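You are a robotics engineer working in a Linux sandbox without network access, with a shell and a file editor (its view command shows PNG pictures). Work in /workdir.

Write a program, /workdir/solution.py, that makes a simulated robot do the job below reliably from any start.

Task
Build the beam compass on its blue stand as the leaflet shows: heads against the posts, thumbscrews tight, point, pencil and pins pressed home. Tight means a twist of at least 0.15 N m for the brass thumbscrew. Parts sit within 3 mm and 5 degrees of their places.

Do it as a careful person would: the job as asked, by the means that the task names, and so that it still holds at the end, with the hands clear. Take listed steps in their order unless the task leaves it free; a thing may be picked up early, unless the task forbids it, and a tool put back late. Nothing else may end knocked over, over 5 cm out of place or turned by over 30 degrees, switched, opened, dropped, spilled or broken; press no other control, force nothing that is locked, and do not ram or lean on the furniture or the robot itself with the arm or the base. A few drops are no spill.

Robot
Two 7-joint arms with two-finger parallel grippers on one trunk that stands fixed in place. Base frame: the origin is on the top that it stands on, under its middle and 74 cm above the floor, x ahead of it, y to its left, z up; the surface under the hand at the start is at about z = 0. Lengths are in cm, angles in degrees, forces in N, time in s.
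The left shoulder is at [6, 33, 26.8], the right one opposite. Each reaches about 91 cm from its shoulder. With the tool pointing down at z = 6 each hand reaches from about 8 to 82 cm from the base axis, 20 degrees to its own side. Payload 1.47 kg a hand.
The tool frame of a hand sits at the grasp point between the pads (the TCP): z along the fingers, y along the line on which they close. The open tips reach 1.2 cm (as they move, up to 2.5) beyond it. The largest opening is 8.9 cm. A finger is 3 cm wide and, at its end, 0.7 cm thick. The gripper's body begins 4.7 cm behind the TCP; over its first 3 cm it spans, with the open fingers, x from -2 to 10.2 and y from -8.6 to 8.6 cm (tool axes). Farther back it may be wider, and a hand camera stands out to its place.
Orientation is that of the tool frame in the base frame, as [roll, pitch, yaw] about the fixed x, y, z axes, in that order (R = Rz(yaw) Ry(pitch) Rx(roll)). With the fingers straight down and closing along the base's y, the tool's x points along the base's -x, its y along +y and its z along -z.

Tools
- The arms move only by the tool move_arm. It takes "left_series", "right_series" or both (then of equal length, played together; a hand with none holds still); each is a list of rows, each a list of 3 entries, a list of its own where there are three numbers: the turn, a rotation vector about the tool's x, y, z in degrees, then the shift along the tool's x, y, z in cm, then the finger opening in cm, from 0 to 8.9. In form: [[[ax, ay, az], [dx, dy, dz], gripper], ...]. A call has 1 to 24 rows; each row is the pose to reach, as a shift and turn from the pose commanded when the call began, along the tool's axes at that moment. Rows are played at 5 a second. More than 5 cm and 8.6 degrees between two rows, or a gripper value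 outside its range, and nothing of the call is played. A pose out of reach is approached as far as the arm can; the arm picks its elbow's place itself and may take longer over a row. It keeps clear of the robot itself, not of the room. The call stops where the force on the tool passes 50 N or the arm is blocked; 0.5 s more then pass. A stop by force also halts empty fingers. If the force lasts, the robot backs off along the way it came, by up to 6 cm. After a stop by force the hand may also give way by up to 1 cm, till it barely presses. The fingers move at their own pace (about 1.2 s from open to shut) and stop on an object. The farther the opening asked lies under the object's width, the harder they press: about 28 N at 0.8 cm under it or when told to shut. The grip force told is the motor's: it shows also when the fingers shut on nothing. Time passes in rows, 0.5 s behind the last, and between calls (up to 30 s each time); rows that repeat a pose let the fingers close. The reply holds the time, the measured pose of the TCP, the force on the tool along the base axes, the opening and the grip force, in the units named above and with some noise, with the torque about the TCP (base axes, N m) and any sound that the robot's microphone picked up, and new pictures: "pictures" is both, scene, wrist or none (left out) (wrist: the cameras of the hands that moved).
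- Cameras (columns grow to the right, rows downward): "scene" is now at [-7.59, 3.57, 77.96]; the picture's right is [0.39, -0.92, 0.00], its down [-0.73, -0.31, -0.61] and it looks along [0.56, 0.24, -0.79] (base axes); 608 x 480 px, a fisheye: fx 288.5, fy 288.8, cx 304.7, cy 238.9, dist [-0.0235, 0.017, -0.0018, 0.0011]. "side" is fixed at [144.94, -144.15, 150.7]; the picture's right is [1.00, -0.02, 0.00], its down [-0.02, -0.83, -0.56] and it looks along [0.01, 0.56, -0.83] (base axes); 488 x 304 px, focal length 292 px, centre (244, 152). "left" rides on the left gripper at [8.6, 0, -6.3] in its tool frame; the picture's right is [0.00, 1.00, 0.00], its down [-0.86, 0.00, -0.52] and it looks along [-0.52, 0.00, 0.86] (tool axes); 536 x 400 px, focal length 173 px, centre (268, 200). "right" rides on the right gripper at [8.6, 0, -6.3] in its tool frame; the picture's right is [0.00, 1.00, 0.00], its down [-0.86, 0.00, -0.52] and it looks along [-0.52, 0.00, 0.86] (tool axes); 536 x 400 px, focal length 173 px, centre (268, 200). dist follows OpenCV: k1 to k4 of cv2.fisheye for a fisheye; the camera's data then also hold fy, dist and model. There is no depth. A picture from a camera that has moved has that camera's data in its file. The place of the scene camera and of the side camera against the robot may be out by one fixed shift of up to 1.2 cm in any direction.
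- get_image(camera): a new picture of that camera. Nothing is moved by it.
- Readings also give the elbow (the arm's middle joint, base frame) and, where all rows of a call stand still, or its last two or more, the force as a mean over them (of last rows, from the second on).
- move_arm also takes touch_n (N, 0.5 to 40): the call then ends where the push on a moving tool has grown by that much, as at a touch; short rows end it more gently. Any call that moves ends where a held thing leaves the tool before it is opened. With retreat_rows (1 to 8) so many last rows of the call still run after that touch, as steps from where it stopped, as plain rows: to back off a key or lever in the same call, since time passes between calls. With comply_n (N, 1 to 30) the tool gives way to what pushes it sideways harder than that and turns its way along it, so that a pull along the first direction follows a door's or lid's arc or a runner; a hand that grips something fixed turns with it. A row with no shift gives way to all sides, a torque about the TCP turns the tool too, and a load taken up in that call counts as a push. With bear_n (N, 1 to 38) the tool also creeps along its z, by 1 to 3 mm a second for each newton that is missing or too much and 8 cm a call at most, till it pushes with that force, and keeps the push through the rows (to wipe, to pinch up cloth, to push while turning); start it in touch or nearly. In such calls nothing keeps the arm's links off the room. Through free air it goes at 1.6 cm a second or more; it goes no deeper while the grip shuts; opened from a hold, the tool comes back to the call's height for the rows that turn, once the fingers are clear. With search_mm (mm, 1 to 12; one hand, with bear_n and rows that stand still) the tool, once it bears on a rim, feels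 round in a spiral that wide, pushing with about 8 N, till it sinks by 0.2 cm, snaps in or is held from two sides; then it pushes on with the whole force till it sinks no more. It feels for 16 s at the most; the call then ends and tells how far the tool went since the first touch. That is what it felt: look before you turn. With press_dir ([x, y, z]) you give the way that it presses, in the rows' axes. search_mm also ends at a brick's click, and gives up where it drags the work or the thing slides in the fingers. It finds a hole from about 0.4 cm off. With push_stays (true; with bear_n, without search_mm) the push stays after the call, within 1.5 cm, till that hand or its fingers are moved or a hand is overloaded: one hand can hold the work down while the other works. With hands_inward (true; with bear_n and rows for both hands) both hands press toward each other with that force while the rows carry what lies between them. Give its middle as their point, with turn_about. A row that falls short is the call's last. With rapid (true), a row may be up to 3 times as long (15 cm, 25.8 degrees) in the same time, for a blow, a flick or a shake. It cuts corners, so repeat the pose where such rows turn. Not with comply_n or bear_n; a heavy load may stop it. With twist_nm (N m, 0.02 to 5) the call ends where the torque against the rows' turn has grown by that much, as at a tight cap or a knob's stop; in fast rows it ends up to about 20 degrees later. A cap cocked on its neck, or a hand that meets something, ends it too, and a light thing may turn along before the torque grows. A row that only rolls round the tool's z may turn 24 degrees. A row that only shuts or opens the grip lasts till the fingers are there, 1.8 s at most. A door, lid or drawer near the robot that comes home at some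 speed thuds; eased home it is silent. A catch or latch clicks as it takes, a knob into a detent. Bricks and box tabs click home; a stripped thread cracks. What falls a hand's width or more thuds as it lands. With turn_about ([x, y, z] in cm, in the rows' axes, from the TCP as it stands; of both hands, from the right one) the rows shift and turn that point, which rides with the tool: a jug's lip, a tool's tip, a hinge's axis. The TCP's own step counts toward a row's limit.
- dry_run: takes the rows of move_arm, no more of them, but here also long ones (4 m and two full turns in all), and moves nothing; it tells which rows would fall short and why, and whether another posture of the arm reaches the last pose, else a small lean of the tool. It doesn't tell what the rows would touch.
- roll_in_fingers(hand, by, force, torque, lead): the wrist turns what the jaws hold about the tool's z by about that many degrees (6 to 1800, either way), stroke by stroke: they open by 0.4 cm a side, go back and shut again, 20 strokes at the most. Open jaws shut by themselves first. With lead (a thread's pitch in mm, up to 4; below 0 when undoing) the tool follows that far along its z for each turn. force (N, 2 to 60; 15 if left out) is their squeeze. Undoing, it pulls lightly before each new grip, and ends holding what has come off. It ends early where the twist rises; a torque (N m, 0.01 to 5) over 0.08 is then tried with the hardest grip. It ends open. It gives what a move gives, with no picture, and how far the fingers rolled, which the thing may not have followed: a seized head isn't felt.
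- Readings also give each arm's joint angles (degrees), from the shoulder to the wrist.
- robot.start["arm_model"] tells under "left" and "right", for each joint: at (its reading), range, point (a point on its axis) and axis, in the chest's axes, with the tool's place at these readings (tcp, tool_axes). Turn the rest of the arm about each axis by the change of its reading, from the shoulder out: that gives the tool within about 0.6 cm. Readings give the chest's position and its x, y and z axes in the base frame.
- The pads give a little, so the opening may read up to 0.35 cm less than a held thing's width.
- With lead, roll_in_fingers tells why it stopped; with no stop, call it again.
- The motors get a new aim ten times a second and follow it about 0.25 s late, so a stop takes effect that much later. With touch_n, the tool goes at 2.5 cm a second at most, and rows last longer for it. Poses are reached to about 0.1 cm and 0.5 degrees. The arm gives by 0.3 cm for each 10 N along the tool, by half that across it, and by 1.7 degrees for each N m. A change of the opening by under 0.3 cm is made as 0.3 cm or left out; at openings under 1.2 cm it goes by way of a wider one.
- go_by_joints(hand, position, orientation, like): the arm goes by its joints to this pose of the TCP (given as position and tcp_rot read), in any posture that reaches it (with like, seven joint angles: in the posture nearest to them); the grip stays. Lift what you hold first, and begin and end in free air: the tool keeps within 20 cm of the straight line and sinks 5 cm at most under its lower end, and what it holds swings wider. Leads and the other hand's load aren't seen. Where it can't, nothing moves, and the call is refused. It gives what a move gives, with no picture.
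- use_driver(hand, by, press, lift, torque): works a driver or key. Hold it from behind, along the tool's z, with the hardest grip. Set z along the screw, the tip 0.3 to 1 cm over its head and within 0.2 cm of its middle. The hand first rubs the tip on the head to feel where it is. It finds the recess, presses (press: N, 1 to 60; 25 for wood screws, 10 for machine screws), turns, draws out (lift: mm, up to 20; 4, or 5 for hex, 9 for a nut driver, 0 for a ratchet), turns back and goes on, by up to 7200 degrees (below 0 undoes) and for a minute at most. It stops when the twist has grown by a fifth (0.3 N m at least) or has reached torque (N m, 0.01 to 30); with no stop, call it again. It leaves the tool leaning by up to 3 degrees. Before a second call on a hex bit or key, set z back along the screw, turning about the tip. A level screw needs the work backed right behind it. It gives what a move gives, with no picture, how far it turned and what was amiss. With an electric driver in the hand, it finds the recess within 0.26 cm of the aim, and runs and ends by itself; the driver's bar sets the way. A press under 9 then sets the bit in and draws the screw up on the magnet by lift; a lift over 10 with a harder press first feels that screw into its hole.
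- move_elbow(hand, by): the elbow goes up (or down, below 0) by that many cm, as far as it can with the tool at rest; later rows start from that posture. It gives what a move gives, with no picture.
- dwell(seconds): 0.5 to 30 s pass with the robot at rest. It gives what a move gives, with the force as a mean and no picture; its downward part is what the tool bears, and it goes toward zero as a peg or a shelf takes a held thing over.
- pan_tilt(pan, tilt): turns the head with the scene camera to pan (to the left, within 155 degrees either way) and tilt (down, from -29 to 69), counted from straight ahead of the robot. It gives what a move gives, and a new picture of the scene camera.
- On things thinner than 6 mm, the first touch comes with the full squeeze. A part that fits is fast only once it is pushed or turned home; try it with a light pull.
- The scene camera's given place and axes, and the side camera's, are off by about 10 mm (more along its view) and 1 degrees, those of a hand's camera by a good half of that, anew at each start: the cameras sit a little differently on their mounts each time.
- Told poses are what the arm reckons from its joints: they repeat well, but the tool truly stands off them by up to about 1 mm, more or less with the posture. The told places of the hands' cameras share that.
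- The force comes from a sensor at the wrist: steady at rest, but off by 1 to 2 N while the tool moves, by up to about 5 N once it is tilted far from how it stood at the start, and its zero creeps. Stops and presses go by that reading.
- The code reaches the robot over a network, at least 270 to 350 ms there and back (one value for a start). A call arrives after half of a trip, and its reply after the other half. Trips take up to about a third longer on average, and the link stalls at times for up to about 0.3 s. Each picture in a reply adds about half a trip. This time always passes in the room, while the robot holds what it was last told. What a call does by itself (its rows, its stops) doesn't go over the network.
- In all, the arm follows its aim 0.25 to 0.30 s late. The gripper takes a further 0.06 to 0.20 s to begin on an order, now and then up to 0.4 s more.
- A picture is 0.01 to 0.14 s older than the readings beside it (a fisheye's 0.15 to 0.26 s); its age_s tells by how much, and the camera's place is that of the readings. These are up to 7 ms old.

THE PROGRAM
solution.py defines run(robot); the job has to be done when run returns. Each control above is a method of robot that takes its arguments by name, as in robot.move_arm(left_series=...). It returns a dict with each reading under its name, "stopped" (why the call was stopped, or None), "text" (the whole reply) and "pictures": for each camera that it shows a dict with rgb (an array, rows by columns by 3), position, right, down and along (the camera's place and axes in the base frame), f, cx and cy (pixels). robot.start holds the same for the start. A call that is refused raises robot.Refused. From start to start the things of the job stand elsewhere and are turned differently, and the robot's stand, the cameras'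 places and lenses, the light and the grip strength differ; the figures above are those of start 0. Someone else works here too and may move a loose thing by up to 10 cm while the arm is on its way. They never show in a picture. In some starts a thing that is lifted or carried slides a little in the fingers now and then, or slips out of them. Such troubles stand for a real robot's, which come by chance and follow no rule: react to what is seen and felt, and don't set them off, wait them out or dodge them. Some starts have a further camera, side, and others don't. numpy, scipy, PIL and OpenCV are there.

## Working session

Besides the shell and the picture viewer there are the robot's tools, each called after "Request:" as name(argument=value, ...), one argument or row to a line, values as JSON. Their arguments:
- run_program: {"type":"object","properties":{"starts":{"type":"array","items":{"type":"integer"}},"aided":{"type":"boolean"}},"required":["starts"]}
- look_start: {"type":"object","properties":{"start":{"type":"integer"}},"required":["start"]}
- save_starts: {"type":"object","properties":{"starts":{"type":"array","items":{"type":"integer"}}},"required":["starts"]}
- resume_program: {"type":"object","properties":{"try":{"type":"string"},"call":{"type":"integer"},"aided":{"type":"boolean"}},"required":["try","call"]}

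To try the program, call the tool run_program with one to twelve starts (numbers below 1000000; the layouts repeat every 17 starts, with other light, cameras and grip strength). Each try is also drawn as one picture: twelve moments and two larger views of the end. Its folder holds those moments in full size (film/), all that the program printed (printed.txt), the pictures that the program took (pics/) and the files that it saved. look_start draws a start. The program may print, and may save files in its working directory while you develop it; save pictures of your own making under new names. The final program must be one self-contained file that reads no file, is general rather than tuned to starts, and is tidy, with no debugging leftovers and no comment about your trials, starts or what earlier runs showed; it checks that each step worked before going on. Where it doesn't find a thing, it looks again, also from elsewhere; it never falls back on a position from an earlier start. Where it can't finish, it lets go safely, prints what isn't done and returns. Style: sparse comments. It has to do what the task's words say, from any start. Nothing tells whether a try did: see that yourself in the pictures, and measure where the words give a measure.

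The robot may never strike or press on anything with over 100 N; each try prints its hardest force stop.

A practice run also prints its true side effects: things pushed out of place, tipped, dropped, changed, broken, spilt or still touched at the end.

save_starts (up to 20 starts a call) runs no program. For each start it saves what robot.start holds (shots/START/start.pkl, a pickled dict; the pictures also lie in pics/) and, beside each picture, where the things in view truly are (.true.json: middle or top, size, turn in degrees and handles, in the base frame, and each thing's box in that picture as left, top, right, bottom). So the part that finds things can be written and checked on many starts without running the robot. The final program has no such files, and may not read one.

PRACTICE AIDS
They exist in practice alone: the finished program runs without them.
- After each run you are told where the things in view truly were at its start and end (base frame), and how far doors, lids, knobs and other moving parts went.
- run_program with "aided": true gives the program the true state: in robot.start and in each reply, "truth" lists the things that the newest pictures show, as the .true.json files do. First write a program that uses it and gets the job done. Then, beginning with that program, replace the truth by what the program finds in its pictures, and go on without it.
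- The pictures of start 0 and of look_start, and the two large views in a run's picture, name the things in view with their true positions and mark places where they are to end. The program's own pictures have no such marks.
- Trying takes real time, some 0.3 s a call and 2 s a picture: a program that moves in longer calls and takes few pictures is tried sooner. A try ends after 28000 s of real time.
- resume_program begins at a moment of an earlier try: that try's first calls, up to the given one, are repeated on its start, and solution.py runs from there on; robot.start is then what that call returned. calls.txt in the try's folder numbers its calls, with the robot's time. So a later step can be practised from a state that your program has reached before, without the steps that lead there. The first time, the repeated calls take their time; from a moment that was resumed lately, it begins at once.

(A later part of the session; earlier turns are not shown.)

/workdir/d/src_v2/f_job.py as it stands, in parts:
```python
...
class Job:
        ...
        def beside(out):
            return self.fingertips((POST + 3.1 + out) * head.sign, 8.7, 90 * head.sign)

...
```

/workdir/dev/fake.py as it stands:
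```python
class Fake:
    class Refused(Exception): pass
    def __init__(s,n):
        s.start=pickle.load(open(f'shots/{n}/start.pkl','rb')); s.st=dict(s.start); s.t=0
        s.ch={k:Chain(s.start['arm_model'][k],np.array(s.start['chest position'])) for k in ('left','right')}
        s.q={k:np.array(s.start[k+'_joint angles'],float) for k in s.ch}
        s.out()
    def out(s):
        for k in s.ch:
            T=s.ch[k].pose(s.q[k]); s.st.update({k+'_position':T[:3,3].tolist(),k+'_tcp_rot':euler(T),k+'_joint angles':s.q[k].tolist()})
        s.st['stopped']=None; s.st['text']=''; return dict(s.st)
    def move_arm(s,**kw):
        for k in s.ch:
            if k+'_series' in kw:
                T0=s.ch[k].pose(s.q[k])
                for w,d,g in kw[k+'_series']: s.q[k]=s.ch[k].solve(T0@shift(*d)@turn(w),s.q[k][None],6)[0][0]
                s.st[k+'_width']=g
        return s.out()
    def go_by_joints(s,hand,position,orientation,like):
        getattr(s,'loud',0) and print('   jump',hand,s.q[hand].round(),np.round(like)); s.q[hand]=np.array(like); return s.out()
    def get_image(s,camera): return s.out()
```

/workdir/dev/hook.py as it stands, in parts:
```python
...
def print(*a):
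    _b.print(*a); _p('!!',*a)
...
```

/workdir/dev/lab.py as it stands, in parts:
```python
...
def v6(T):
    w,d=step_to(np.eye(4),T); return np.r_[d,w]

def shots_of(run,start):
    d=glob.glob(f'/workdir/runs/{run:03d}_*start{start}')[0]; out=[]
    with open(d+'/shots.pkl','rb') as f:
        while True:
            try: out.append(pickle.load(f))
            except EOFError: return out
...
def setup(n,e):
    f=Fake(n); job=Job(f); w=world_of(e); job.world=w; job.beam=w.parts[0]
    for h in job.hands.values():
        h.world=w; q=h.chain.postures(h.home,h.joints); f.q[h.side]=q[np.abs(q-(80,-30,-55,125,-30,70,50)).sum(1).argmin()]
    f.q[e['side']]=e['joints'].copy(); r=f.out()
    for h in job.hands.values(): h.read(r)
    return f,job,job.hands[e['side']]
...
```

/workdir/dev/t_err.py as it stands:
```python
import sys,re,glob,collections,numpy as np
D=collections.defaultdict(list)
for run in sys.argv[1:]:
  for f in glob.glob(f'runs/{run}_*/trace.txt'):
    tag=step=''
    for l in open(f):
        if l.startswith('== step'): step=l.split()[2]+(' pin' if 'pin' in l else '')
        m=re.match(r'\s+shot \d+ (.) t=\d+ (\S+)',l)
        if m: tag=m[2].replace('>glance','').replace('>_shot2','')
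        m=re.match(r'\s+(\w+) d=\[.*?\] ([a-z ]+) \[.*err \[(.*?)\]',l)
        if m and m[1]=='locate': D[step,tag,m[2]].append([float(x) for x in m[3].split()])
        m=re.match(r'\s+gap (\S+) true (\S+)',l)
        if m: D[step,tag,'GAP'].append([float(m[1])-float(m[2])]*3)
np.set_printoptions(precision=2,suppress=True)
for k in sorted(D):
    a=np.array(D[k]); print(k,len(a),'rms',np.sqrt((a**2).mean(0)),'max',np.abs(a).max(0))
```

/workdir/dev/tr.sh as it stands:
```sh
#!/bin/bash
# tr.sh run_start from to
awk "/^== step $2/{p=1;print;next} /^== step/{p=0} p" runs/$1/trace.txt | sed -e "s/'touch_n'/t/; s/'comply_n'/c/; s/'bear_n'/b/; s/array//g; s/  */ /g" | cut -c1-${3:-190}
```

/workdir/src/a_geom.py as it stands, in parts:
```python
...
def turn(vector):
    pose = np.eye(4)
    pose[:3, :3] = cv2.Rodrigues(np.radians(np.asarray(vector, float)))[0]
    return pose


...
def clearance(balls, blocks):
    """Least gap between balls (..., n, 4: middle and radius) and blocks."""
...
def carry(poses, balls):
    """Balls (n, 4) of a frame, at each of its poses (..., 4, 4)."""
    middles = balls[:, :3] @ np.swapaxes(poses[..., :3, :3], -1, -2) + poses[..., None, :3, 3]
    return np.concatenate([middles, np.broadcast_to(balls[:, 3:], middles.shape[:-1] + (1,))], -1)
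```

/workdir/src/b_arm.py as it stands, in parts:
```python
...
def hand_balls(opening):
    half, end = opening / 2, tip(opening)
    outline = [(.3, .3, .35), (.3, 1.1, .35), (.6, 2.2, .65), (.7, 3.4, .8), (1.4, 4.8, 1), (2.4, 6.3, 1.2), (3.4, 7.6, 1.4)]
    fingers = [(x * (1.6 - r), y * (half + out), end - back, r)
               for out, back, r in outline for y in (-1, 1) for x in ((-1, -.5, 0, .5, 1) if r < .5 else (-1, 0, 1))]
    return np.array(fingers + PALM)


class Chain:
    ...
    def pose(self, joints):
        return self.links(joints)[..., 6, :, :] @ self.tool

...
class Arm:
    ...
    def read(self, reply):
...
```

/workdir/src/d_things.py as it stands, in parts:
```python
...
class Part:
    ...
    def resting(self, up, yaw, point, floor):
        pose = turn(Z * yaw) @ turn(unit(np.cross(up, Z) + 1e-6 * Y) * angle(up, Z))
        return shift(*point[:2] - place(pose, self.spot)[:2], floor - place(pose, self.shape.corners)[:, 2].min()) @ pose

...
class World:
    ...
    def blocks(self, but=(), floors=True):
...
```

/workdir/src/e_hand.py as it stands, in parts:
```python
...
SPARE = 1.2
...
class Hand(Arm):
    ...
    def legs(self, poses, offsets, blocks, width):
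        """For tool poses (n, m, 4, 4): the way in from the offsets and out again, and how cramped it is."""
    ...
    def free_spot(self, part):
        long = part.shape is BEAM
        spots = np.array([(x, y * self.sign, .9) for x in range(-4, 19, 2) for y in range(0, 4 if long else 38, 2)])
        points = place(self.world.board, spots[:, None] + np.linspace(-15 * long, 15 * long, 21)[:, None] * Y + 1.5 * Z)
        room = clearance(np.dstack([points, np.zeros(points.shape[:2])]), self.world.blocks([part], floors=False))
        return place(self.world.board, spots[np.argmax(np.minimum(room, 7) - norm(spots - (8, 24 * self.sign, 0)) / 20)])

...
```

View /workdir/d/o.png

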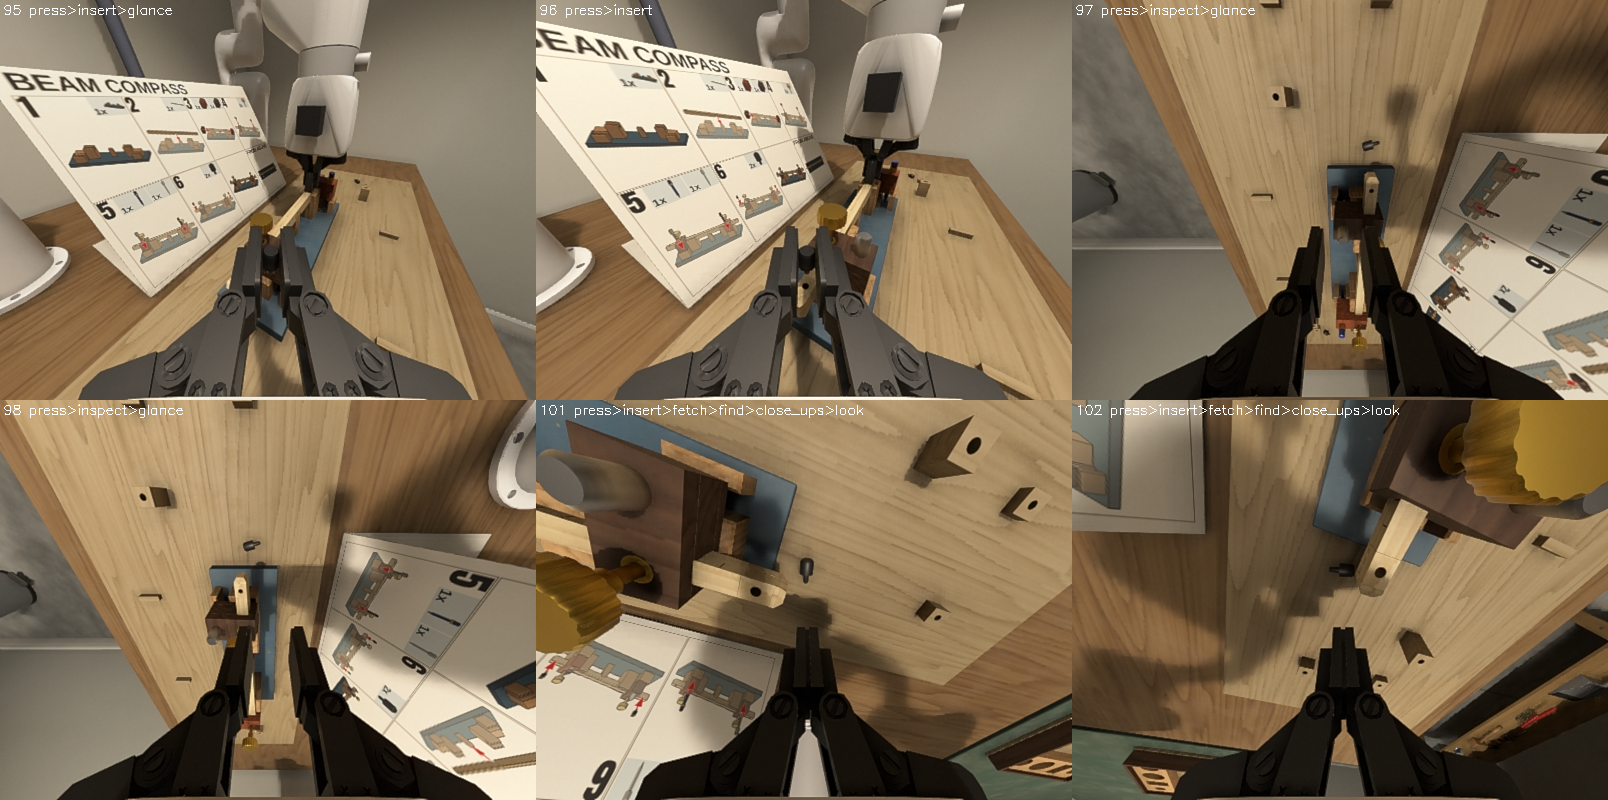

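```bash
cd /workdir && dev/tr.sh 052_start9 'slide_head the red' 200 | grep -v "^ shot\|compass stand" | head -24; echo; dev/tr.sh 052_start9 'press the right pin' 200 | grep -v "^ shot\|compass stand" | head -22; echo; dev/tr.sh 052_start10 'press the right pin' 200 | grep -v "^ shot\|compass stand" | head -24; echo;  dev/tr.sh 052_start12 'press the right pin' 200 | grep -v "^ shot\|compass stand" | head -24
```

```text
== step slide_head the red head t=254 cpu 37 real 516
 sight 0.69 0.69 red [45.04 23.25 1.02 -0.09 0.05 89.61] m=0.69 [31, 32] err [ 0.04 -0.1 0.12] tilt 0
 plan fetch the red head 0.8s cost 15 ('pick', ([44.19, 24.51, 3.62]), ([179.91, -0.02, -0.39]), 'put z', ([ 0.01, -0. , -1. ]), 'x', ([-0., -1., 0.]), 'grip', ([1.25, 0.85, 2.71]))
 confirm d=[-0.05 -0.01 0.01] red [44.99 23.24 0.91 -0.11 -0.08 89.65] m=0.68 [33] err [-0.01 -0.11 0.01] tilt 0
 l grasp {t: 5} off [-0.01 0.01 0.01] at [44.13 24.51 4.64] F [ 0.1 0.4 -0.2] w 6.48 
 l grasp {t: 5} off [-0.04 0.03 0.31] at [44.1 24.53 3.94] F [0.4 0.7 0.3] w 6.48 TOUCH 
!! the red head: the fingers met something on the way to it
 sight 0.69 red [45.01 23.25 0.98 0.37 0.56 90.06] m=0.69 [34, 35] err [ 0.02 -0.09 0.07] tilt 0
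 sight 0.66 0.11 thumbscrew [ 44.42 36.88 1.24 65.11 -51.15 87.65] m=0.66 [34, 35] err [ 0. -0.08 0.15] tilt 74
 sight 0.46 0.09 0.08 0.05 pencil [48.51 27.88 0.95 -1.26 1.07 -0.55] m=0.46 [34, 35] err [-0.02 -0.03 0.01] tilt 1
 sight 0.65 0.29 0.28 0.24 stop pin [ 46.41 39.37 1.61 -115.61 -22.08 -115.35] m=0.65 [34, 35] err [ 0.02 -0.03 0.11] tilt 90
 sight 0.71 0.71 red [44.97 23.28 0.98 0.31 0.16 89.51] m=0.71 [36, 37] err [-0.01 -0.07 0.08] tilt 0
 plan fetch the red head 0.9s cost 25 ('pick', ([44.15, 24.53, 3.63]), ([-179.91, 0.3 , -0.49]), 'put z', ([ 0.01, -0. , -1. ]), 'x', ([-0., -1., 0.]), 'grip', ([1.25, 0.85, 2.71]))
 confirm d=[-0.01 -0.03 0.02] red [44.96 23.24 0.93 0.14 0.08 89.19] m=0.70 [38] err [-0.02 -0.11 0.03] tilt 0
 l grasp {t: 5} off [0.02 0.02 0.02] at [44.16 24.52 4.66] F [ 0.5 0.3 -0.1] w 6.48 
 l grasp {t: 5} off [0.05 0.02 0.27] at [44.18 24.52 3.91] F [0.3 0.9 0.8] w 6.48 TOUCH 
 confirm d=[ 0.03 -0.01 0.05] red [44.99 23.23 0.97 0.31 0.17 89.46] m=0.70 [38, 39] err [ 0.01 -0.12 0.07] tilt 0
 r touch {t: 3} off [0.05 0.04 0.64] at [39.03 -1.7 10.92] F [-0.3 0. 0.9] w 0.0 TOUCH 
 felt -0.06 holding
 r holding {b: 15, 'push_stays': True, c: 1} off [ 0.02 0.02 -0.01] at [39.05 -1.68 10.91] F [ 0.2 -0.4 14.8] w 0.0 
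 check_grip d=[-0.03 -0.03 0.02] red [36.01 23.6 9.78 -0.07 -0.24 -0.12] m=0.75 [41] err [-0.05 0. 0.09] tilt 1
 locate d=[-0.04 0.08 0.02] beam [38.92 5.04 6.7 -0.03 -0.12 -0.07] m=0.55 [40, 41, 42] err [-0.08 0.04 -0. ] tilt 0
 check_grip d=[-0. -0.01 0.02] red [39.08 23.61 5.81 0.14 -0.25 -0.16] m=0.75 [42] err [-0.08 0. 0.01] tilt 1
 l feed {t: 4, c: 1.5} off [-0.01 1.55 -0. ] at [40.2 22.93 8.91] F [ 0.6 0.4 -0.1] w 5.29 TOUCH 

== step press the right pin t=1267 cpu 115 real 2158
 sight 0.62 0.62 0.34 0.34 stop pin [ 46.06 -33.97 1.61 120.19 -14.67 119.74] m=0.62 [93, 94] err [ 0.02 -0.03 0.11] tilt 90
 plan fetch the right pin 0.9s cost 33 ('pick', ([ 48.4 , -34.55, 3.58]), ([-179.93, 0.22, -13.84]), 'put z', ([ 0., 1., -0.]), 'x', ([-0., 0., 1.]), 'grip', ([2.1, 0. , 2.4]))
 confirm d=[-0.04 0.06 -0. ] stop pin [ 46.02 -33.91 1.49 120.06 -14.8 119.69] m=0.46 [95] err [-0.03 0.03 -0.02] tilt 90
 r grasp {t: 5} off [ 0.07 -0.01 0.02] at [ 48.42 -34.5 4.6 ] F [-0.9 0.3 0.8] w 2.4 
 r grasp {t: 5} off [-0. 0. 0.03] at [ 48.35 -34.49 3.61] F [-0.6 0.1 0.7] w 2.4 
 confirm d=[ 0.01 -0. -0. ] stop pin [ 46.03 -33.91 1.49 120.16 -14.62 119.78] m=0.23 [95, 96] err [-0.01 0.03 -0.02] tilt 90
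!! the right pin: the fingers did not close on it
 sight 0.48 0.34 0.32 0.28 stop pin [ 40.33 -32.55 1.51 119.72 -14.75 119.89] m=0.48 [97, 98] err [ 0.09 -0.02 0.01] tilt 90
 sight 0.62 0.62 0.34 0.30 stop pin [ 40.24 -32.54 1.66 120.39 -14.7 119.46] m=0.62 [99, 100] err [-0. -0. 0.15] tilt 90
 plan fetch the right pin 0.9s cost 43 ('pick', ([ 42.59, -33.12, 3.58]), ([-179.98, 0.45, -13.9 ]), 'put z', ([ 0., 1., -0.]), 'x', ([-0., 0., 1.]), 'grip', ([2.1, 0. , 2.4]))
 confirm d=[-0.09 0.03 0. ] stop pin [ 40.15 -32.52 1.49 120.7 -14.08 119.85] m=0.46 [101] err [-0.09 0.03 -0.01] tilt 90
 r grasp {t: 5} off [ 0.03 0.03 -0.04] at [ 42.54 -33.05 4.54] F [-0.8 0.2 0.9] w 2.4 
 r grasp {t: 5} off [ 0.04 -0.01 0.04] at [ 42.54 -33.09 3.62] F [-0.9 0.2 0.8] w 2.4 
 confirm d=[-0.03 -0. 0. ] stop pin [ 40.12 -32.52 1.5 120.39 -14.52 119.65] m=0.37 [101, 102] err [-0.12 0.02 -0.01] tilt 90
 l touch {t: 3} off [ 0. -0.04 0.68] at [39.17 11.66 10.96] F [0.4 0.8 0.9] w 0.0 TOUCH 
 felt -0.02 holding
 l holding {b: 15, 'push_stays': True, c: 1} off [-0.02 -0.02 -0.03] at [39.15 11.64 10.93] F [-0.1 0.8 14.4] w 0.0 
 check_grip d=[-0.02 0.03 0.03] stop pin [ 42.07 -12.7 13.08 0.03 -0.18 -90.1 ] m=0.33 [104] err [-0.03 0. -0.13] tilt 0
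 locate d=[ 0.06 -0.08 0.08] beam [39.03 4.83 6.85 0.46 -0.14 -0.14] m=0.57 [103, 104, 105] err [ 0.03 -0.17 0.15] tilt 0
 check_grip d=[ 0.02 -0. 0. ] stop pin [ 39.12 -9.75 10. 0.01 -0.17 -90.1 ] m=0.33 [105] err [ 0.02 0.05 -0.11] tilt 0
 r insert {t: 2.5} off [-0.01 0.02 0.8 ] at [ 38.97 -12.05 10.75] F [-0.8 0.1 1.3] w 1.16 TOUCH 

== step press the right pin t=1173 cpu 72 real 2102
 sight 0.68 0.68 0.37 0.30 stop pin [ 43.28 -31.56 1.59 16.64 -89.56 16.66] m=0.68 [84, 85] err [-0.04 -0.05 0.08] tilt 90
 plan fetch the right pin 0.9s cost 36 ('pick', ([ 41.01, -32.43, 3.58]), ([-179.86, 0.66, -158.81]), 'put z', ([-0., 1., -0.]), 'x', ([0., 0., 1.]), 'grip', ([2.1, 0. , 2.4]))
 confirm d=[ 0.08 0.03 -0. ] stop pin [ 43.36 -31.53 1.5 16.54 -89.53 16.57] m=0.61 [86] err [ 0.04 -0.02 -0.01] tilt 90
 r grasp {t: 5} off [-0. 0.02 0. ] at [ 41.08 -32.38 4.58] F [ 0.7 -0.7 0.7] w 2.41 
 r grasp {t: 5} off [-0.02 0.02 -0.02] at [ 41.08 -32.38 3.56] F [ 0.5 -1.2 0.6] w 2.41 
 confirm d=[-0. 0. -0.] stop pin [ 43.36 -31.54 1.5 16.11 -89.55 16.16] m=0.32 [86, 87] err [ 0.04 -0.02 -0.01] tilt 90
!! the right pin: the fingers did not close on it
 sight 0.61 0.41 0.32 0.26 stop pin [ 50.54 -33.01 1.56 9.81 -89.68 9.8 ] m=0.61 [88, 89] err [ 0.08 -0.04 0.06] tilt 90
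 sight 0.65 0.65 0.34 0.29 stop pin [ 50.5 -33.07 1.65 9.15 -89.93 9.21] m=0.65 [90, 91] err [ 0.04 -0.09 0.14] tilt 90
 plan fetch the right pin 1.1s cost 46 ('pick', ([ 48.14, -33.55, 3.58]), ([-179.94, 0.27, -168.32]), 'put z', ([-0., 1., -0.]), 'x', ([0., 0., 1.]), 'grip', ([2.1, 0. , 2.4]))
 confirm d=[ 0.05 0.04 -0. ] stop pin [ 50.55 -33.01 1.49 9.62 -89.87 9.68] m=0.57 [92] err [ 0.09 -0.05 -0.02] tilt 90
 r grasp {t: 5} off [ 0.02 -0.01 -0.01] at [ 48.21 -33.53 4.57] F [ 0.5 -0.9 0.7] w 2.41 
 r grasp {t: 5} off [ 0.01 -0.01 0.02] at [ 48.21 -33.53 3.6 ] F [ 0.6 -1.1 0.6] w 2.41 
 confirm d=[0.01 0. 0. ] stop pin [ 50.56 -33.01 1.49 9.56 -89.8 9.64] m=0.42 [92, 93] err [ 0.1 -0.04 -0.02] tilt 90
 REFUSED right [ 84.4 40.4 -89.5 133.5 50. 57.9 130.7] [ 90.45 -77.9 -104.92 152.95 22.39 31.98 -124.31] it found no way there; nothing moved
 REFUSED right [ 84.4 40.4 -89.5 133.5 50. 57.9 130.7] [ 87.43 -18.75 -97.21 143.23 36.19 44.94 3.2 ] it found no way there; nothing moved
 REFUSED right [ 85.6 10.3 -92.8 138.4 42.7 51. 67.4] [ 87.43 -18.75 -97.21 143.23 36.19 44.94 3.2 ] it found no way there; nothing moved
 l touch {t: 3} off [ 0. -0.04 0.66] at [38.92 11.64 10.94] F [-0.2 0. 0.7] w 0.0 TOUCH 
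 felt -0.04 holding
 l holding {b: 15, 'push_stays': True, c: 1} off [-0. -0.02 -0.02] at [38.92 11.62 10.92] F [ 1.2 -0.6 14.7] w 0.0 
 check_grip d=[-0.06 0.05 0.04] stop pin [ 41.9 -12.73 13.05 -0.03 -0.01 -89.8 ] m=0.28 [95] err [-0.1 0.07 -0.16] tilt 1
 locate d=[ 0.03 -0.09 0.04] beam [38.91 4.93 6.61 0.17 0.14 0.21] m=0.55 [94, 95, 96] err [ 0.02 -0.07 -0.09] tilt 0
 check_grip d=[ 0.05 -0.01 -0.01] stop pin [ 39. -9.78 9.98 0.02 -0.01 -89.7 ] m=0.36 [96] err [-0. 0.02 -0.13] tilt 1

== step press the right pin t=1276 cpu 91 real 2235
 sight 0.49 0.45 0.43 0.37 stop pin [ 43.61 -46.7 1.43 -97.44 -45.51 -97.47] m=0.49 [96] err [ 0.01 -0.16 -0.07] tilt 90
 sight 0.60 0.60 0.26 0.25 stop pin [ 43.63 -46.56 1.57 -96.68 -46.83 -95.98] m=0.60 [97, 98] err [ 0. -0. 0.06] tilt 90
 plan fetch the right pin 1.0s cost 33 ('pick', ([ 45.12, -44.67, 3.58]), ([-179.89, 0.36, 51.8 ]), 'put z', ([-0., 1., 0.]), 'x', ([-0., -0., 1.]), 'grip', ([2.1, 0. , 2.4]))
 confirm d=[-0.01 -0.05 -0. ] stop pin [ 43.61 -46.61 1.49 -96.8 -46.66 -96.15] m=0.51 [99] err [-0.01 -0.06 -0.02] tilt 90
 r grasp {t: 5} off [ 0. -0. -0.02] at [ 45.12 -44.72 4.56] F [0.4 0.6 0.2] w 2.4 
 r grasp {t: 5} off [0.07 0.01 0.01] at [ 45.18 -44.71 3.59] F [0.4 0.8 0.2] w 2.4 
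 confirm d=[-0. -0. -0.] stop pin [ 43.62 -46.62 1.49 -96.49 -46.87 -95.97] m=0.43 [99, 100] err [-0.01 -0.06 -0.02] tilt 90
 l touch {t: 3} off [-0.04 -0.05 0.62] at [39.05 1.75 10.9 ] F [ 0.4 -0.7 -0.2] w 0.0 TOUCH 
 felt -0.08 holding
 l holding {b: 15, 'push_stays': True, c: 1} off [ 0.02 -0.02 -0.02] at [39.07 1.73 10.88] F [ 0.2 -0.9 15. ] w 0.0 
 check_grip d=[0. 0.02 0.01] stop pin [ 42.18 -22.66 12.94 0.33 0.01 -89.9 ] m=0.19 [102] err [0.08 0.03 0.03] tilt 1
!! the right pin: it has slid in the fingers
 r lay {t: 3} off [-0.01 0.03 -0.03] at [ 45.1 -44.69 4.82] F [0.2 0.4 0.1] w 1.17 
 r lay {t: 3} off [0. 0.08 0.48] at [ 45.11 -44.64 3.56] F [0.2 0.8 0.4] w 1.17 TOUCH 
 sight 0.50 0.23 0.23 0.21 stop pin [ 43.66 -46.5 1.56 -97.57 -45.45 -97.53] m=0.50 [103, 104] err [0.06 0.04 0.06] tilt 90
 sight 0.61 0.61 0.25 0.23 stop pin [ 43.68 -46.52 1.49 -96.11 -47.4 -95.58] m=0.61 [105, 106] err [ 0.05 0.04 -0.02] tilt 90
 plan fetch the right pin 1.1s cost 32 ('pick', ([ 45.15, -44.61, 3.58]), ([-179.96, 0.3 , 52.54]), 'put z', ([-0.01, 1. , 0. ]), 'x', ([-0., -0., 1.]), 'grip', ([2.1, 0. , 2.4]))
 confirm d=[-0.01 -0.05 -0. ] stop pin [ 43.68 -46.57 1.49 -95.76 -47.75 -95.25] m=0.52 [107] err [ 0.04 -0. -0.02] tilt 90
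 r grasp {t: 5} off [ 0.04 -0.02 -0.01] at [ 45.17 -44.67 4.57] F [0.4 0.8 0.1] w 2.37 
 r grasp {t: 5} off [-0.05 -0.01 -0.01] at [ 45.08 -44.66 3.57] F [0.4 0.7 0. ] w 2.37 
 confirm d=[ 0.01 -0. -0. ] stop pin [ 43.7 -46.58 1.49 -95.2 -48.22 -94.8 ] m=0.44 [107, 108] err [ 0.04 -0. -0.02] tilt 90
 l touch {t: 3} off [-0.06 -0.08 0.62] at [39. 1.61 10.9 ] F [ 0.4 -0.4 -0.2] w 0.0 TOUCH 
 felt -0.08 holding
```

```bash
cd /workdir && grep -c REFUSED runs/052_*/trace.txt; grep -h CLOSE runs/052_*/trace.txt | sort | head -20; python3 dev/t_err.py 52 2>&1 | tail -40
```

```text
runs/052_start10/trace.txt:3
runs/052_start12/trace.txt:3
runs/052_start13/trace.txt:4
runs/052_start15/trace.txt:2
runs/052_start16/trace.txt:4
runs/052_start20/trace.txt:4
runs/052_start28/trace.txt:1
runs/052_start31/trace.txt:2
runs/052_start6/trace.txt:0
runs/052_start7/trace.txt:0
runs/052_start8/trace.txt:1
runs/052_start9/trace.txt:1
```

```bash
cd /workdir && cat > dev/t_13.py <<'E'
exec(open('dev/lab.py').read())
S=shots_of(52,13); e=S[103]
f,job,h=setup(13,e); w=job.world; p=w.parts[7]
print(v6(p.pose), p.pose[:3,2], p.place)
spot=h.free_spot(p); blocks=w.blocks([p])
rests=[p.resting(p.ups[0],yaw,spot,.9) for yaw in range(0,360,45)]
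starts=np.array([p.pose@turn(Z*s) for s in range(0,360,30)])
for width,grips,costs in p.grips(False):
    ways,a=h.legs(starts[:,None]@grips,[7*Z],blocks,width)
    fair=(a!=1000).any(1)
    for i in np.flatnonzero(fair):
        balls=carry(ways[i],np.vstack([hand_balls(width),hand_balls(width+SPARE)]))
        room=clearance(balls,blocks); beside=clearance(balls+(0,0,.5,0),blocks)
        k=np.minimum(room.min(-1),beside.min(-1)-.3).argmax()
        print(width,'z',ways[i,k,1][:3,2],'y',ways[i,k,1][:3,1],'room',room[k],'beside',beside[k],costs[k])
E
python3 dev/t_13.py | awk 'NR<2 || /^2.2/' | head -60
```

```text
[  37.26  -23.08    1.49 -118.77  -17.34 -118.01] [ 0.96  0.29 -0.01] [ 38.51 -22.71   1.48]
2.2 z [ 0.29 -0.96  0.  ] y [ 0.96  0.29 -0.01] room [-3.07 -5.67 -5.67 -5.67] beside [-3.43 -5.43 -5.43 -5.43] 6.463636363636363
2.2 z [ 0.24 -0.83 -0.5 ] y [ 0.96  0.29 -0.01] room [-1.81 -3.7  -3.35 -2.1 ] beside [-1.31 -3.7  -2.85 -1.82] 7.8136363636363635
2.2 z [ 0.14 -0.48 -0.87] y [ 0.96  0.29 -0.01] room [ 0.26 -2.8  -2.87 -1.45] beside [ 0.53 -2.3  -2.86 -1.24] 2.7
2.2 z [-0.01 -0.   -1.  ] y [ 0.96  0.29 -0.01] room [-0.53 -0.61 -0.71 -0.66] beside [-0.03 -0.43 -0.71 -0.54] 1.35
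2.2 z [-0.15  0.48 -0.87] y [ 0.96  0.29 -0.01] room [ 0.2  -0.02  1.09  1.37] beside [0.63 0.23 0.85 1.37] 7.8136363636363635
2.2 z [-0.25  0.83 -0.5 ] y [ 0.96  0.29 -0.01] room [ 0.65 -0.07  1.18  2.43] beside [0.85 0.43 1.68 2.93] 7.8136363636363635
2.2 z [-0.29  0.96 -0.  ] y [ 0.96  0.29 -0.01] room [ 0.76 -4.11 -4.11 -4.11] beside [ 0.77 -3.61 -3.61 -3.61] 7.8136363636363635
2.2 z [ 0.27 -0.93 -0.26] y [ 0.96  0.29 -0.01] room [-2.47 -6.84 -6.19 -5.55] beside [-2.1  -6.34 -5.69 -5.05] 7.8136363636363635
2.2 z [ 0.2  -0.68 -0.71] y [ 0.96  0.29 -0.01] room [ 0.01 -3.84 -2.43 -2.1 ] beside [ 0.46 -3.34 -2.71 -1.6 ] 7.8136363636363635
2.2 z [ 0.07 -0.25 -0.97] y [ 0.96  0.29 -0.01] room [ 0.44 -0.83 -0.73 -0.81] beside [ 0.49 -0.65 -0.73 -0.68] 2.7
2.2 z [-0.08  0.25 -0.97] y [ 0.96  0.29 -0.01] room [ 0.43 -1.28  0.37  1.71] beside [ 0.61 -1.14  0.78  1.69] 7.8136363636363635
2.2 z [-0.21  0.68 -0.71] y [ 0.96  0.29 -0.01] room [ 0.43 -0.01  1.75  2.75] beside [0.78 0.49 1.62 2.74] 7.8136363636363635
2.2 z [-0.28  0.93 -0.26] y [ 0.96  0.29 -0.01] room [ 0.72 -1.74 -1.1  -0.45] beside [ 0.86 -1.24 -0.6   0.05] 7.8136363636363635
2.2 z [ 0.29 -0.96  0.  ] y [ 0.96  0.29 -0.01] room [-3.07 -5.67 -5.67 -5.67] beside [-3.43 -5.43 -5.43 -5.43] 6.463636363636363
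2.2 z [ 0.24 -0.83 -0.5 ] y [ 0.96  0.29 -0.01] room [-1.81 -3.7  -3.35 -2.1 ] beside [-1.31 -3.7  -2.85 -1.82] 7.8136363636363635
2.2 z [ 0.14 -0.48 -0.87] y [ 0.96  0.29 -0.01] room [ 0.26 -2.8  -2.87 -1.45] beside [ 0.53 -2.3  -2.86 -1.24] 2.7
2.2 z [-0.01 -0.   -1.  ] y [ 0.96  0.29 -0.01] room [-0.53 -0.61 -0.71 -0.66] beside [-0.03 -0.43 -0.71 -0.54] 1.35
2.2 z [-0.15  0.48 -0.87] y [ 0.96  0.29 -0.01] room [ 0.2  -0.02  1.09  1.37] beside [0.63 0.23 0.85 1.37] 7.8136363636363635
2.2 z [-0.25  0.83 -0.5 ] y [ 0.96  0.29 -0.01] room [ 0.65 -0.07  1.18  2.43] beside [0.85 0.43 1.68 2.93] 7.8136363636363635
2.2 z [-0.29  0.96 -0.  ] y [ 0.96  0.29 -0.01] room [ 0.76 -4.11 -4.11 -4.11] beside [ 0.77 -3.61 -3.61 -3.61] 7.8136363636363635
2.2 z [ 0.27 -0.93 -0.26] y [ 0.96  0.29 -0.01] room [-2.47 -6.84 -6.19 -5.55] beside [-2.1  -6.34 -5.69 -5.05] 7.8136363636363635
2.2 z [ 0.2  -0.68 -0.71] y [ 0.96  0.29 -0.01] room [ 0.01 -3.84 -2.43 -2.1 ] beside [ 0.46 -3.34 -2.71 -1.6 ] 7.8136363636363635
2.2 z [ 0.07 -0.25 -0.97] y [ 0.96  0.29 -0.01] room [ 0.44 -0.83 -0.73 -0.81] beside [ 0.49 -0.65 -0.73 -0.68] 2.7
2.2 z [-0.08  0.25 -0.97] y [ 0.96  0.29 -0.01] room [ 0.43 -1.28  0.37  1.71] beside [ 0.61 -1.14  0.78  1.69] 7.8136363636363635
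2.2 z [-0.21  0.68 -0.71] y [ 0.96  0.29 -0.01] room [ 0.43 -0.01  1.75  2.75] beside [0.78 0.49 1.62 2.74] 7.8136363636363635
2.2 z [-0.28  0.93 -0.26] y [ 0.96  0.29 -0.01] room [ 0.72 -1.74 -1.1  -0.45] beside [ 0.86 -1.24 -0.6   0.05] 7.8136363636363635
2.2 z [ 0.29 -0.96  0.  ] y [ 0.96  0.29 -0.01] room [-3.07 -5.67 -5.67 -5.67] beside [-3.43 -5.43 -5.43 -5.43] 6.463636363636363
2.2 z [ 0.24 -0.83 -0.5 ] y [ 0.96  0.29 -0.01] room [-1.81 -3.7  -3.35 -2.1 ] beside [-1.31 -3.7  -2.85 -1.82] 7.8136363636363635
2.2 z [ 0.14 -0.48 -0.87] y [ 0.96  0.29 -0.01] room [ 0.26 -2.8  -2.87 -1.45] beside [ 0.53 -2.3  -2.86 -1.24] 2.7
2.2 z [-0.01 -0.   -1.  ] y [ 0.96  0.29 -0.01] room [-0.53 -0.61 -0.71 -0.66] beside [-0.03 -0.43 -0.71 -0.54] 1.35
2.2 z [-0.15  0.48 -0.87] y [ 0.96  0.29 -0.01] room [ 0.2  -0.02  1.09  1.37] beside [0.63 0.23 0.85 1.37] 7.8136363636363635
2.2 z [-0.25  0.83 -0.5 ] y [ 0.96  0.29 -0.01] room [ 0.65 -0.07  1.18  2.43] beside [0.85 0.43 1.68 2.93] 7.8136363636363635
2.2 z [-0.29  0.96 -0.  ] y [ 0.96  0.29 -0.01] room [ 0.76 -4.11 -4.11 -4.11] beside [ 0.77 -3.61 -3.61 -3.61] 7.8136363636363635
2.2 z [ 0.27 -0.93 -0.26] y [ 0.96  0.29 -0.01] room [-2.47 -6.84 -6.19 -5.55] beside [-2.1  -6.34 -5.69 -5.05] 7.8136363636363635
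2.2 z [ 0.2  -0.68 -0.71] y [ 0.96  0.29 -0.01] room [ 0.01 -3.84 -2.43 -2.1 ] beside [ 0.46 -3.34 -2.71 -1.6 ] 7.8136363636363635
2.2 z [ 0.07 -0.25 -0.97] y [ 0.96  0.29 -0.01] room [ 0.44 -0.83 -0.73 -0.81] beside [ 0.49 -0.65 -0.73 -0.68] 2.7
2.2 z [-0.08  0.25 -0.97] y [ 0.96  0.29 -0.01] room [ 0.43 -1.28  0.37  1.71] beside [ 0.61 -1.14  0.78  1.69] 7.8136363636363635
2.2 z [-0.21  0.68 -0.71] y [ 0.96  0.29 -0.01] room [ 0.43 -0.01  1.75  2.75] beside [0.78 0.49 1.62 2.74] 7.8136363636363635
2.2 z [-0.28  0.93 -0.26] y [ 0.96  0.29 -0.01] room [ 0.72 -1.74 -1.1  -0.45] beside [ 0.86 -1.24 -0.6   0.05] 7.8136363636363635
2.2 z [ 0.29 -0.96  0.  ] y [ 0.96  0.29 -0.01] room [-3.07 -5.67 -5.67 -5.67] beside [-3.43 -5.43 -5.43 -5.43] 6.463636363636363
2.2 z [ 0.24 -0.83 -0.5 ] y [ 0.96  0.29 -0.01] room [-1.81 -3.7  -3.35 -2.1 ] beside [-1.31 -3.7  -2.85 -1.82] 7.8136363636363635
2.2 z [ 0.14 -0.48 -0.87] y [ 0.96  0.29 -0.01] room [ 0.26 -2.8  -2.87 -1.45] beside [ 0.53 -2.3  -2.86 -1.24] 2.7
2.2 z [-0.01 -0.   -1.  ] y [ 0.96  0.29 -0.01] room [-0.53 -0.61 -0.71 -0.66] beside [-0.03 -0.43 -0.71 -0.54] 1.35
2.2 z [-0.15  0.48 -0.87] y [ 0.96  0.29 -0.01] room [ 0.2  -0.02  1.09  1.37] beside [0.63 0.23 0.85 1.37] 7.8136363636363635
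2.2 z [-0.25  0.83 -0.5 ] y [ 0.96  0.29 -0.01] room [ 0.65 -0.07  1.18  2.43] beside [0.85 0.43 1.68 2.93] 7.8136363636363635
2.2 z [-0.29  0.96 -0.  ] y [ 0.96  0.29 -0.01] room [ 0.76 -4.11 -4.11 -4.11] beside [ 0.77 -3.61 -3.61 -3.61] 7.8136363636363635
2.2 z [ 0.27 -0.93 -0.26] y [ 0.96  0.29 -0.01] room [-2.47 -6.84 -6.19 -5.55] beside [-2.1  -6.34 -5.69 -5.05] 7.8136363636363635
2.2 z [ 0.2  -0.68 -0.71] y [ 0.96  0.29 -0.01] room [ 0.01 -3.84 -2.43 -2.1 ] beside [ 0.46 -3.34 -2.71 -1.6 ] 7.8136363636363635
2.2 z [ 0.07 -0.25 -0.97] y [ 0.96  0.29 -0.01] room [ 0.44 -0.83 -0.73 -0.81] beside [ 0.49 -0.65 -0.73 -0.68] 2.7
2.2 z [-0.08  0.25 -0.97] y [ 0.96  0.29 -0.01] room [ 0.43 -1.28  0.37  1.71] beside [ 0.61 -1.14  0.78  1.69] 7.8136363636363635
2.2 z [-0.21  0.68 -0.71] y [ 0.96  0.29 -0.01] room [ 0.43 -0.01  1.75  2.75] beside [0.78 0.49 1.62 2.74] 7.8136363636363635
2.2 z [-0.28  0.93 -0.26] y [ 0.96  0.29 -0.01] room [ 0.72 -1.74 -1.1  -0.45] beside [ 0.86 -1.24 -0.6   0.05] 7.8136363636363635
2.2 z [ 0.24 -0.83 -0.5 ] y [ 0.96  0.29 -0.01] room [-1.81 -3.7  -3.35 -2.1 ] beside [-1.31 -3.7  -2.85 -1.82] 7.8136363636363635
2.2 z [ 0.14 -0.48 -0.87] y [ 0.96  0.29 -0.01] room [ 0.26 -2.8  -2.87 -1.45] beside [ 0.53 -2.3  -2.86 -1.24] 2.7
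2.2 z [-0.01 -0.   -1.  ] y [ 0.96  0.29 -0.01] room [-0.53 -0.61 -0.71 -0.66] beside [-0.03 -0.43 -0.71 -0.54] 1.35
2.2 z [-0.15  0.48 -0.87] y [ 0.96  0.29 -0.01] room [ 0.2  -0.02  1.09  1.37] beside [0.63 0.23 0.85 1.37] 7.8136363636363635
2.2 z [-0.25  0.83 -0.5 ] y [ 0.96  0.29 -0.01] room [ 0.65 -0.07  1.18  2.43] beside [0.85 0.43 1.68 2.93] 7.8136363636363635
2.2 z [-0.29  0.96 -0.  ] y [ 0.96  0.29 -0.01] room [ 0.76 -4.11 -4.11 -4.11] beside [ 0.77 -3.61 -3.61 -3.61] 7.8136363636363635
2.2 z [ 0.29 -0.96  0.  ] y [ 0.96  0.29 -0.01] room [-3.07 -5.67 -5.67 -5.67] beside [-3.43 -5.43 -5.43 -5.43] 6.463636363636363
```

```bash
cd /workdir && for s in 6 7 8 9 10 12 13 15 16 28 31 20; do echo "--- $s"; awk '/^== step/{p=0} /^== step (tighten|press the (point|pencil))/{p=1} p' runs/052_start$s/trace.txt | grep -E "insert \{|== step" | sed -E "s/== step (tighten|press) the ([a-z]+).*/\n\2:/; s/.*touch_n': 2.5.*off \[ *[^ ]+ +[^ ]+ +([^] ]+) *\].*/ t\1/; s/.*touch_n': 6.*off \[ *[^ ]+ +[^ ]+ +([^] ]+) *\].*/ in\1/; s/.*bear_n.*off \[ *[^ ]+ +[^ ]+ +([^] ]+) *\].*/ b\1/" | tr -d '\n' | sed -E 's/(right|left|point|pencil):/ | \1:/g'; echo; done
```

```text
--- 6
 | right: t0.12 b-0.02 | left: t0.18 b-0.01 | point: t-0.05 in0.04 | pencil: t0.05 in0.01
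--- 7
 | right: t0.13 b-0.01 | left: t0.13 b-0.03 | point: t-0.02 in0.03 | pencil: t0.05 in0.01
--- 8
 | right: t0.93 b-0.01 t0.94 b0. t0.35 b-0.02 | left: t0.66 b-0.01 t0.65 b-0. t0.11 b-0.01 | point: t-0.01 in0.05 | pencil: t0.02 in0.
--- 9
 | right: t0.06 | left: t0.08 b-0.01 | point: t0.05 in0.05 | pencil: t-0.02 in0.01
--- 10
 | right: t0.16 b-0.02 | left: t0.17 b-0.01 | point: t-0.02 in-0. | pencil: t-0.03 in0.01
--- 12
 | right: t0.36 b-0.08 | left: t0.03 | point: t0.95 b-0. t0. in0.13 | pencil: t-0.02 in-0.02
--- 13
 | right: t0.12 b-0.02 | left: t0.19 b-0.01 | point: t0.03 in0.02 | pencil: t0.07 in0.03
--- 15
 | right: t0.09 b-0.01 | left: t0.06 b-0.04 | point: t-0.01 in0. | pencil: t-0.01 in0.05
--- 16
 | right: t0.09 b-0.01 | left: t0.03 | point: t0.97 b-0.01 t0.03 in0.09 | pencil: t0.01 in-0.
--- 28
 | right: t0.25 b-0. | left: t0.3 b-0.02 | point: t0.72 b-0. t0.72 b0. t-0. in0.02 | pencil: t-0.01 in0.03
--- 31
 | right: t0.24 b-0.01 | left: t0.15 b-0.02 | point: t-0.01 in0.23 | pencil: t0.01 in0.02
--- 20
 | right: t0.07 b0. | left: t0.18 b-0.03 | point: t-0.01 in0.14 | pencil: t0.03 in0.04
```

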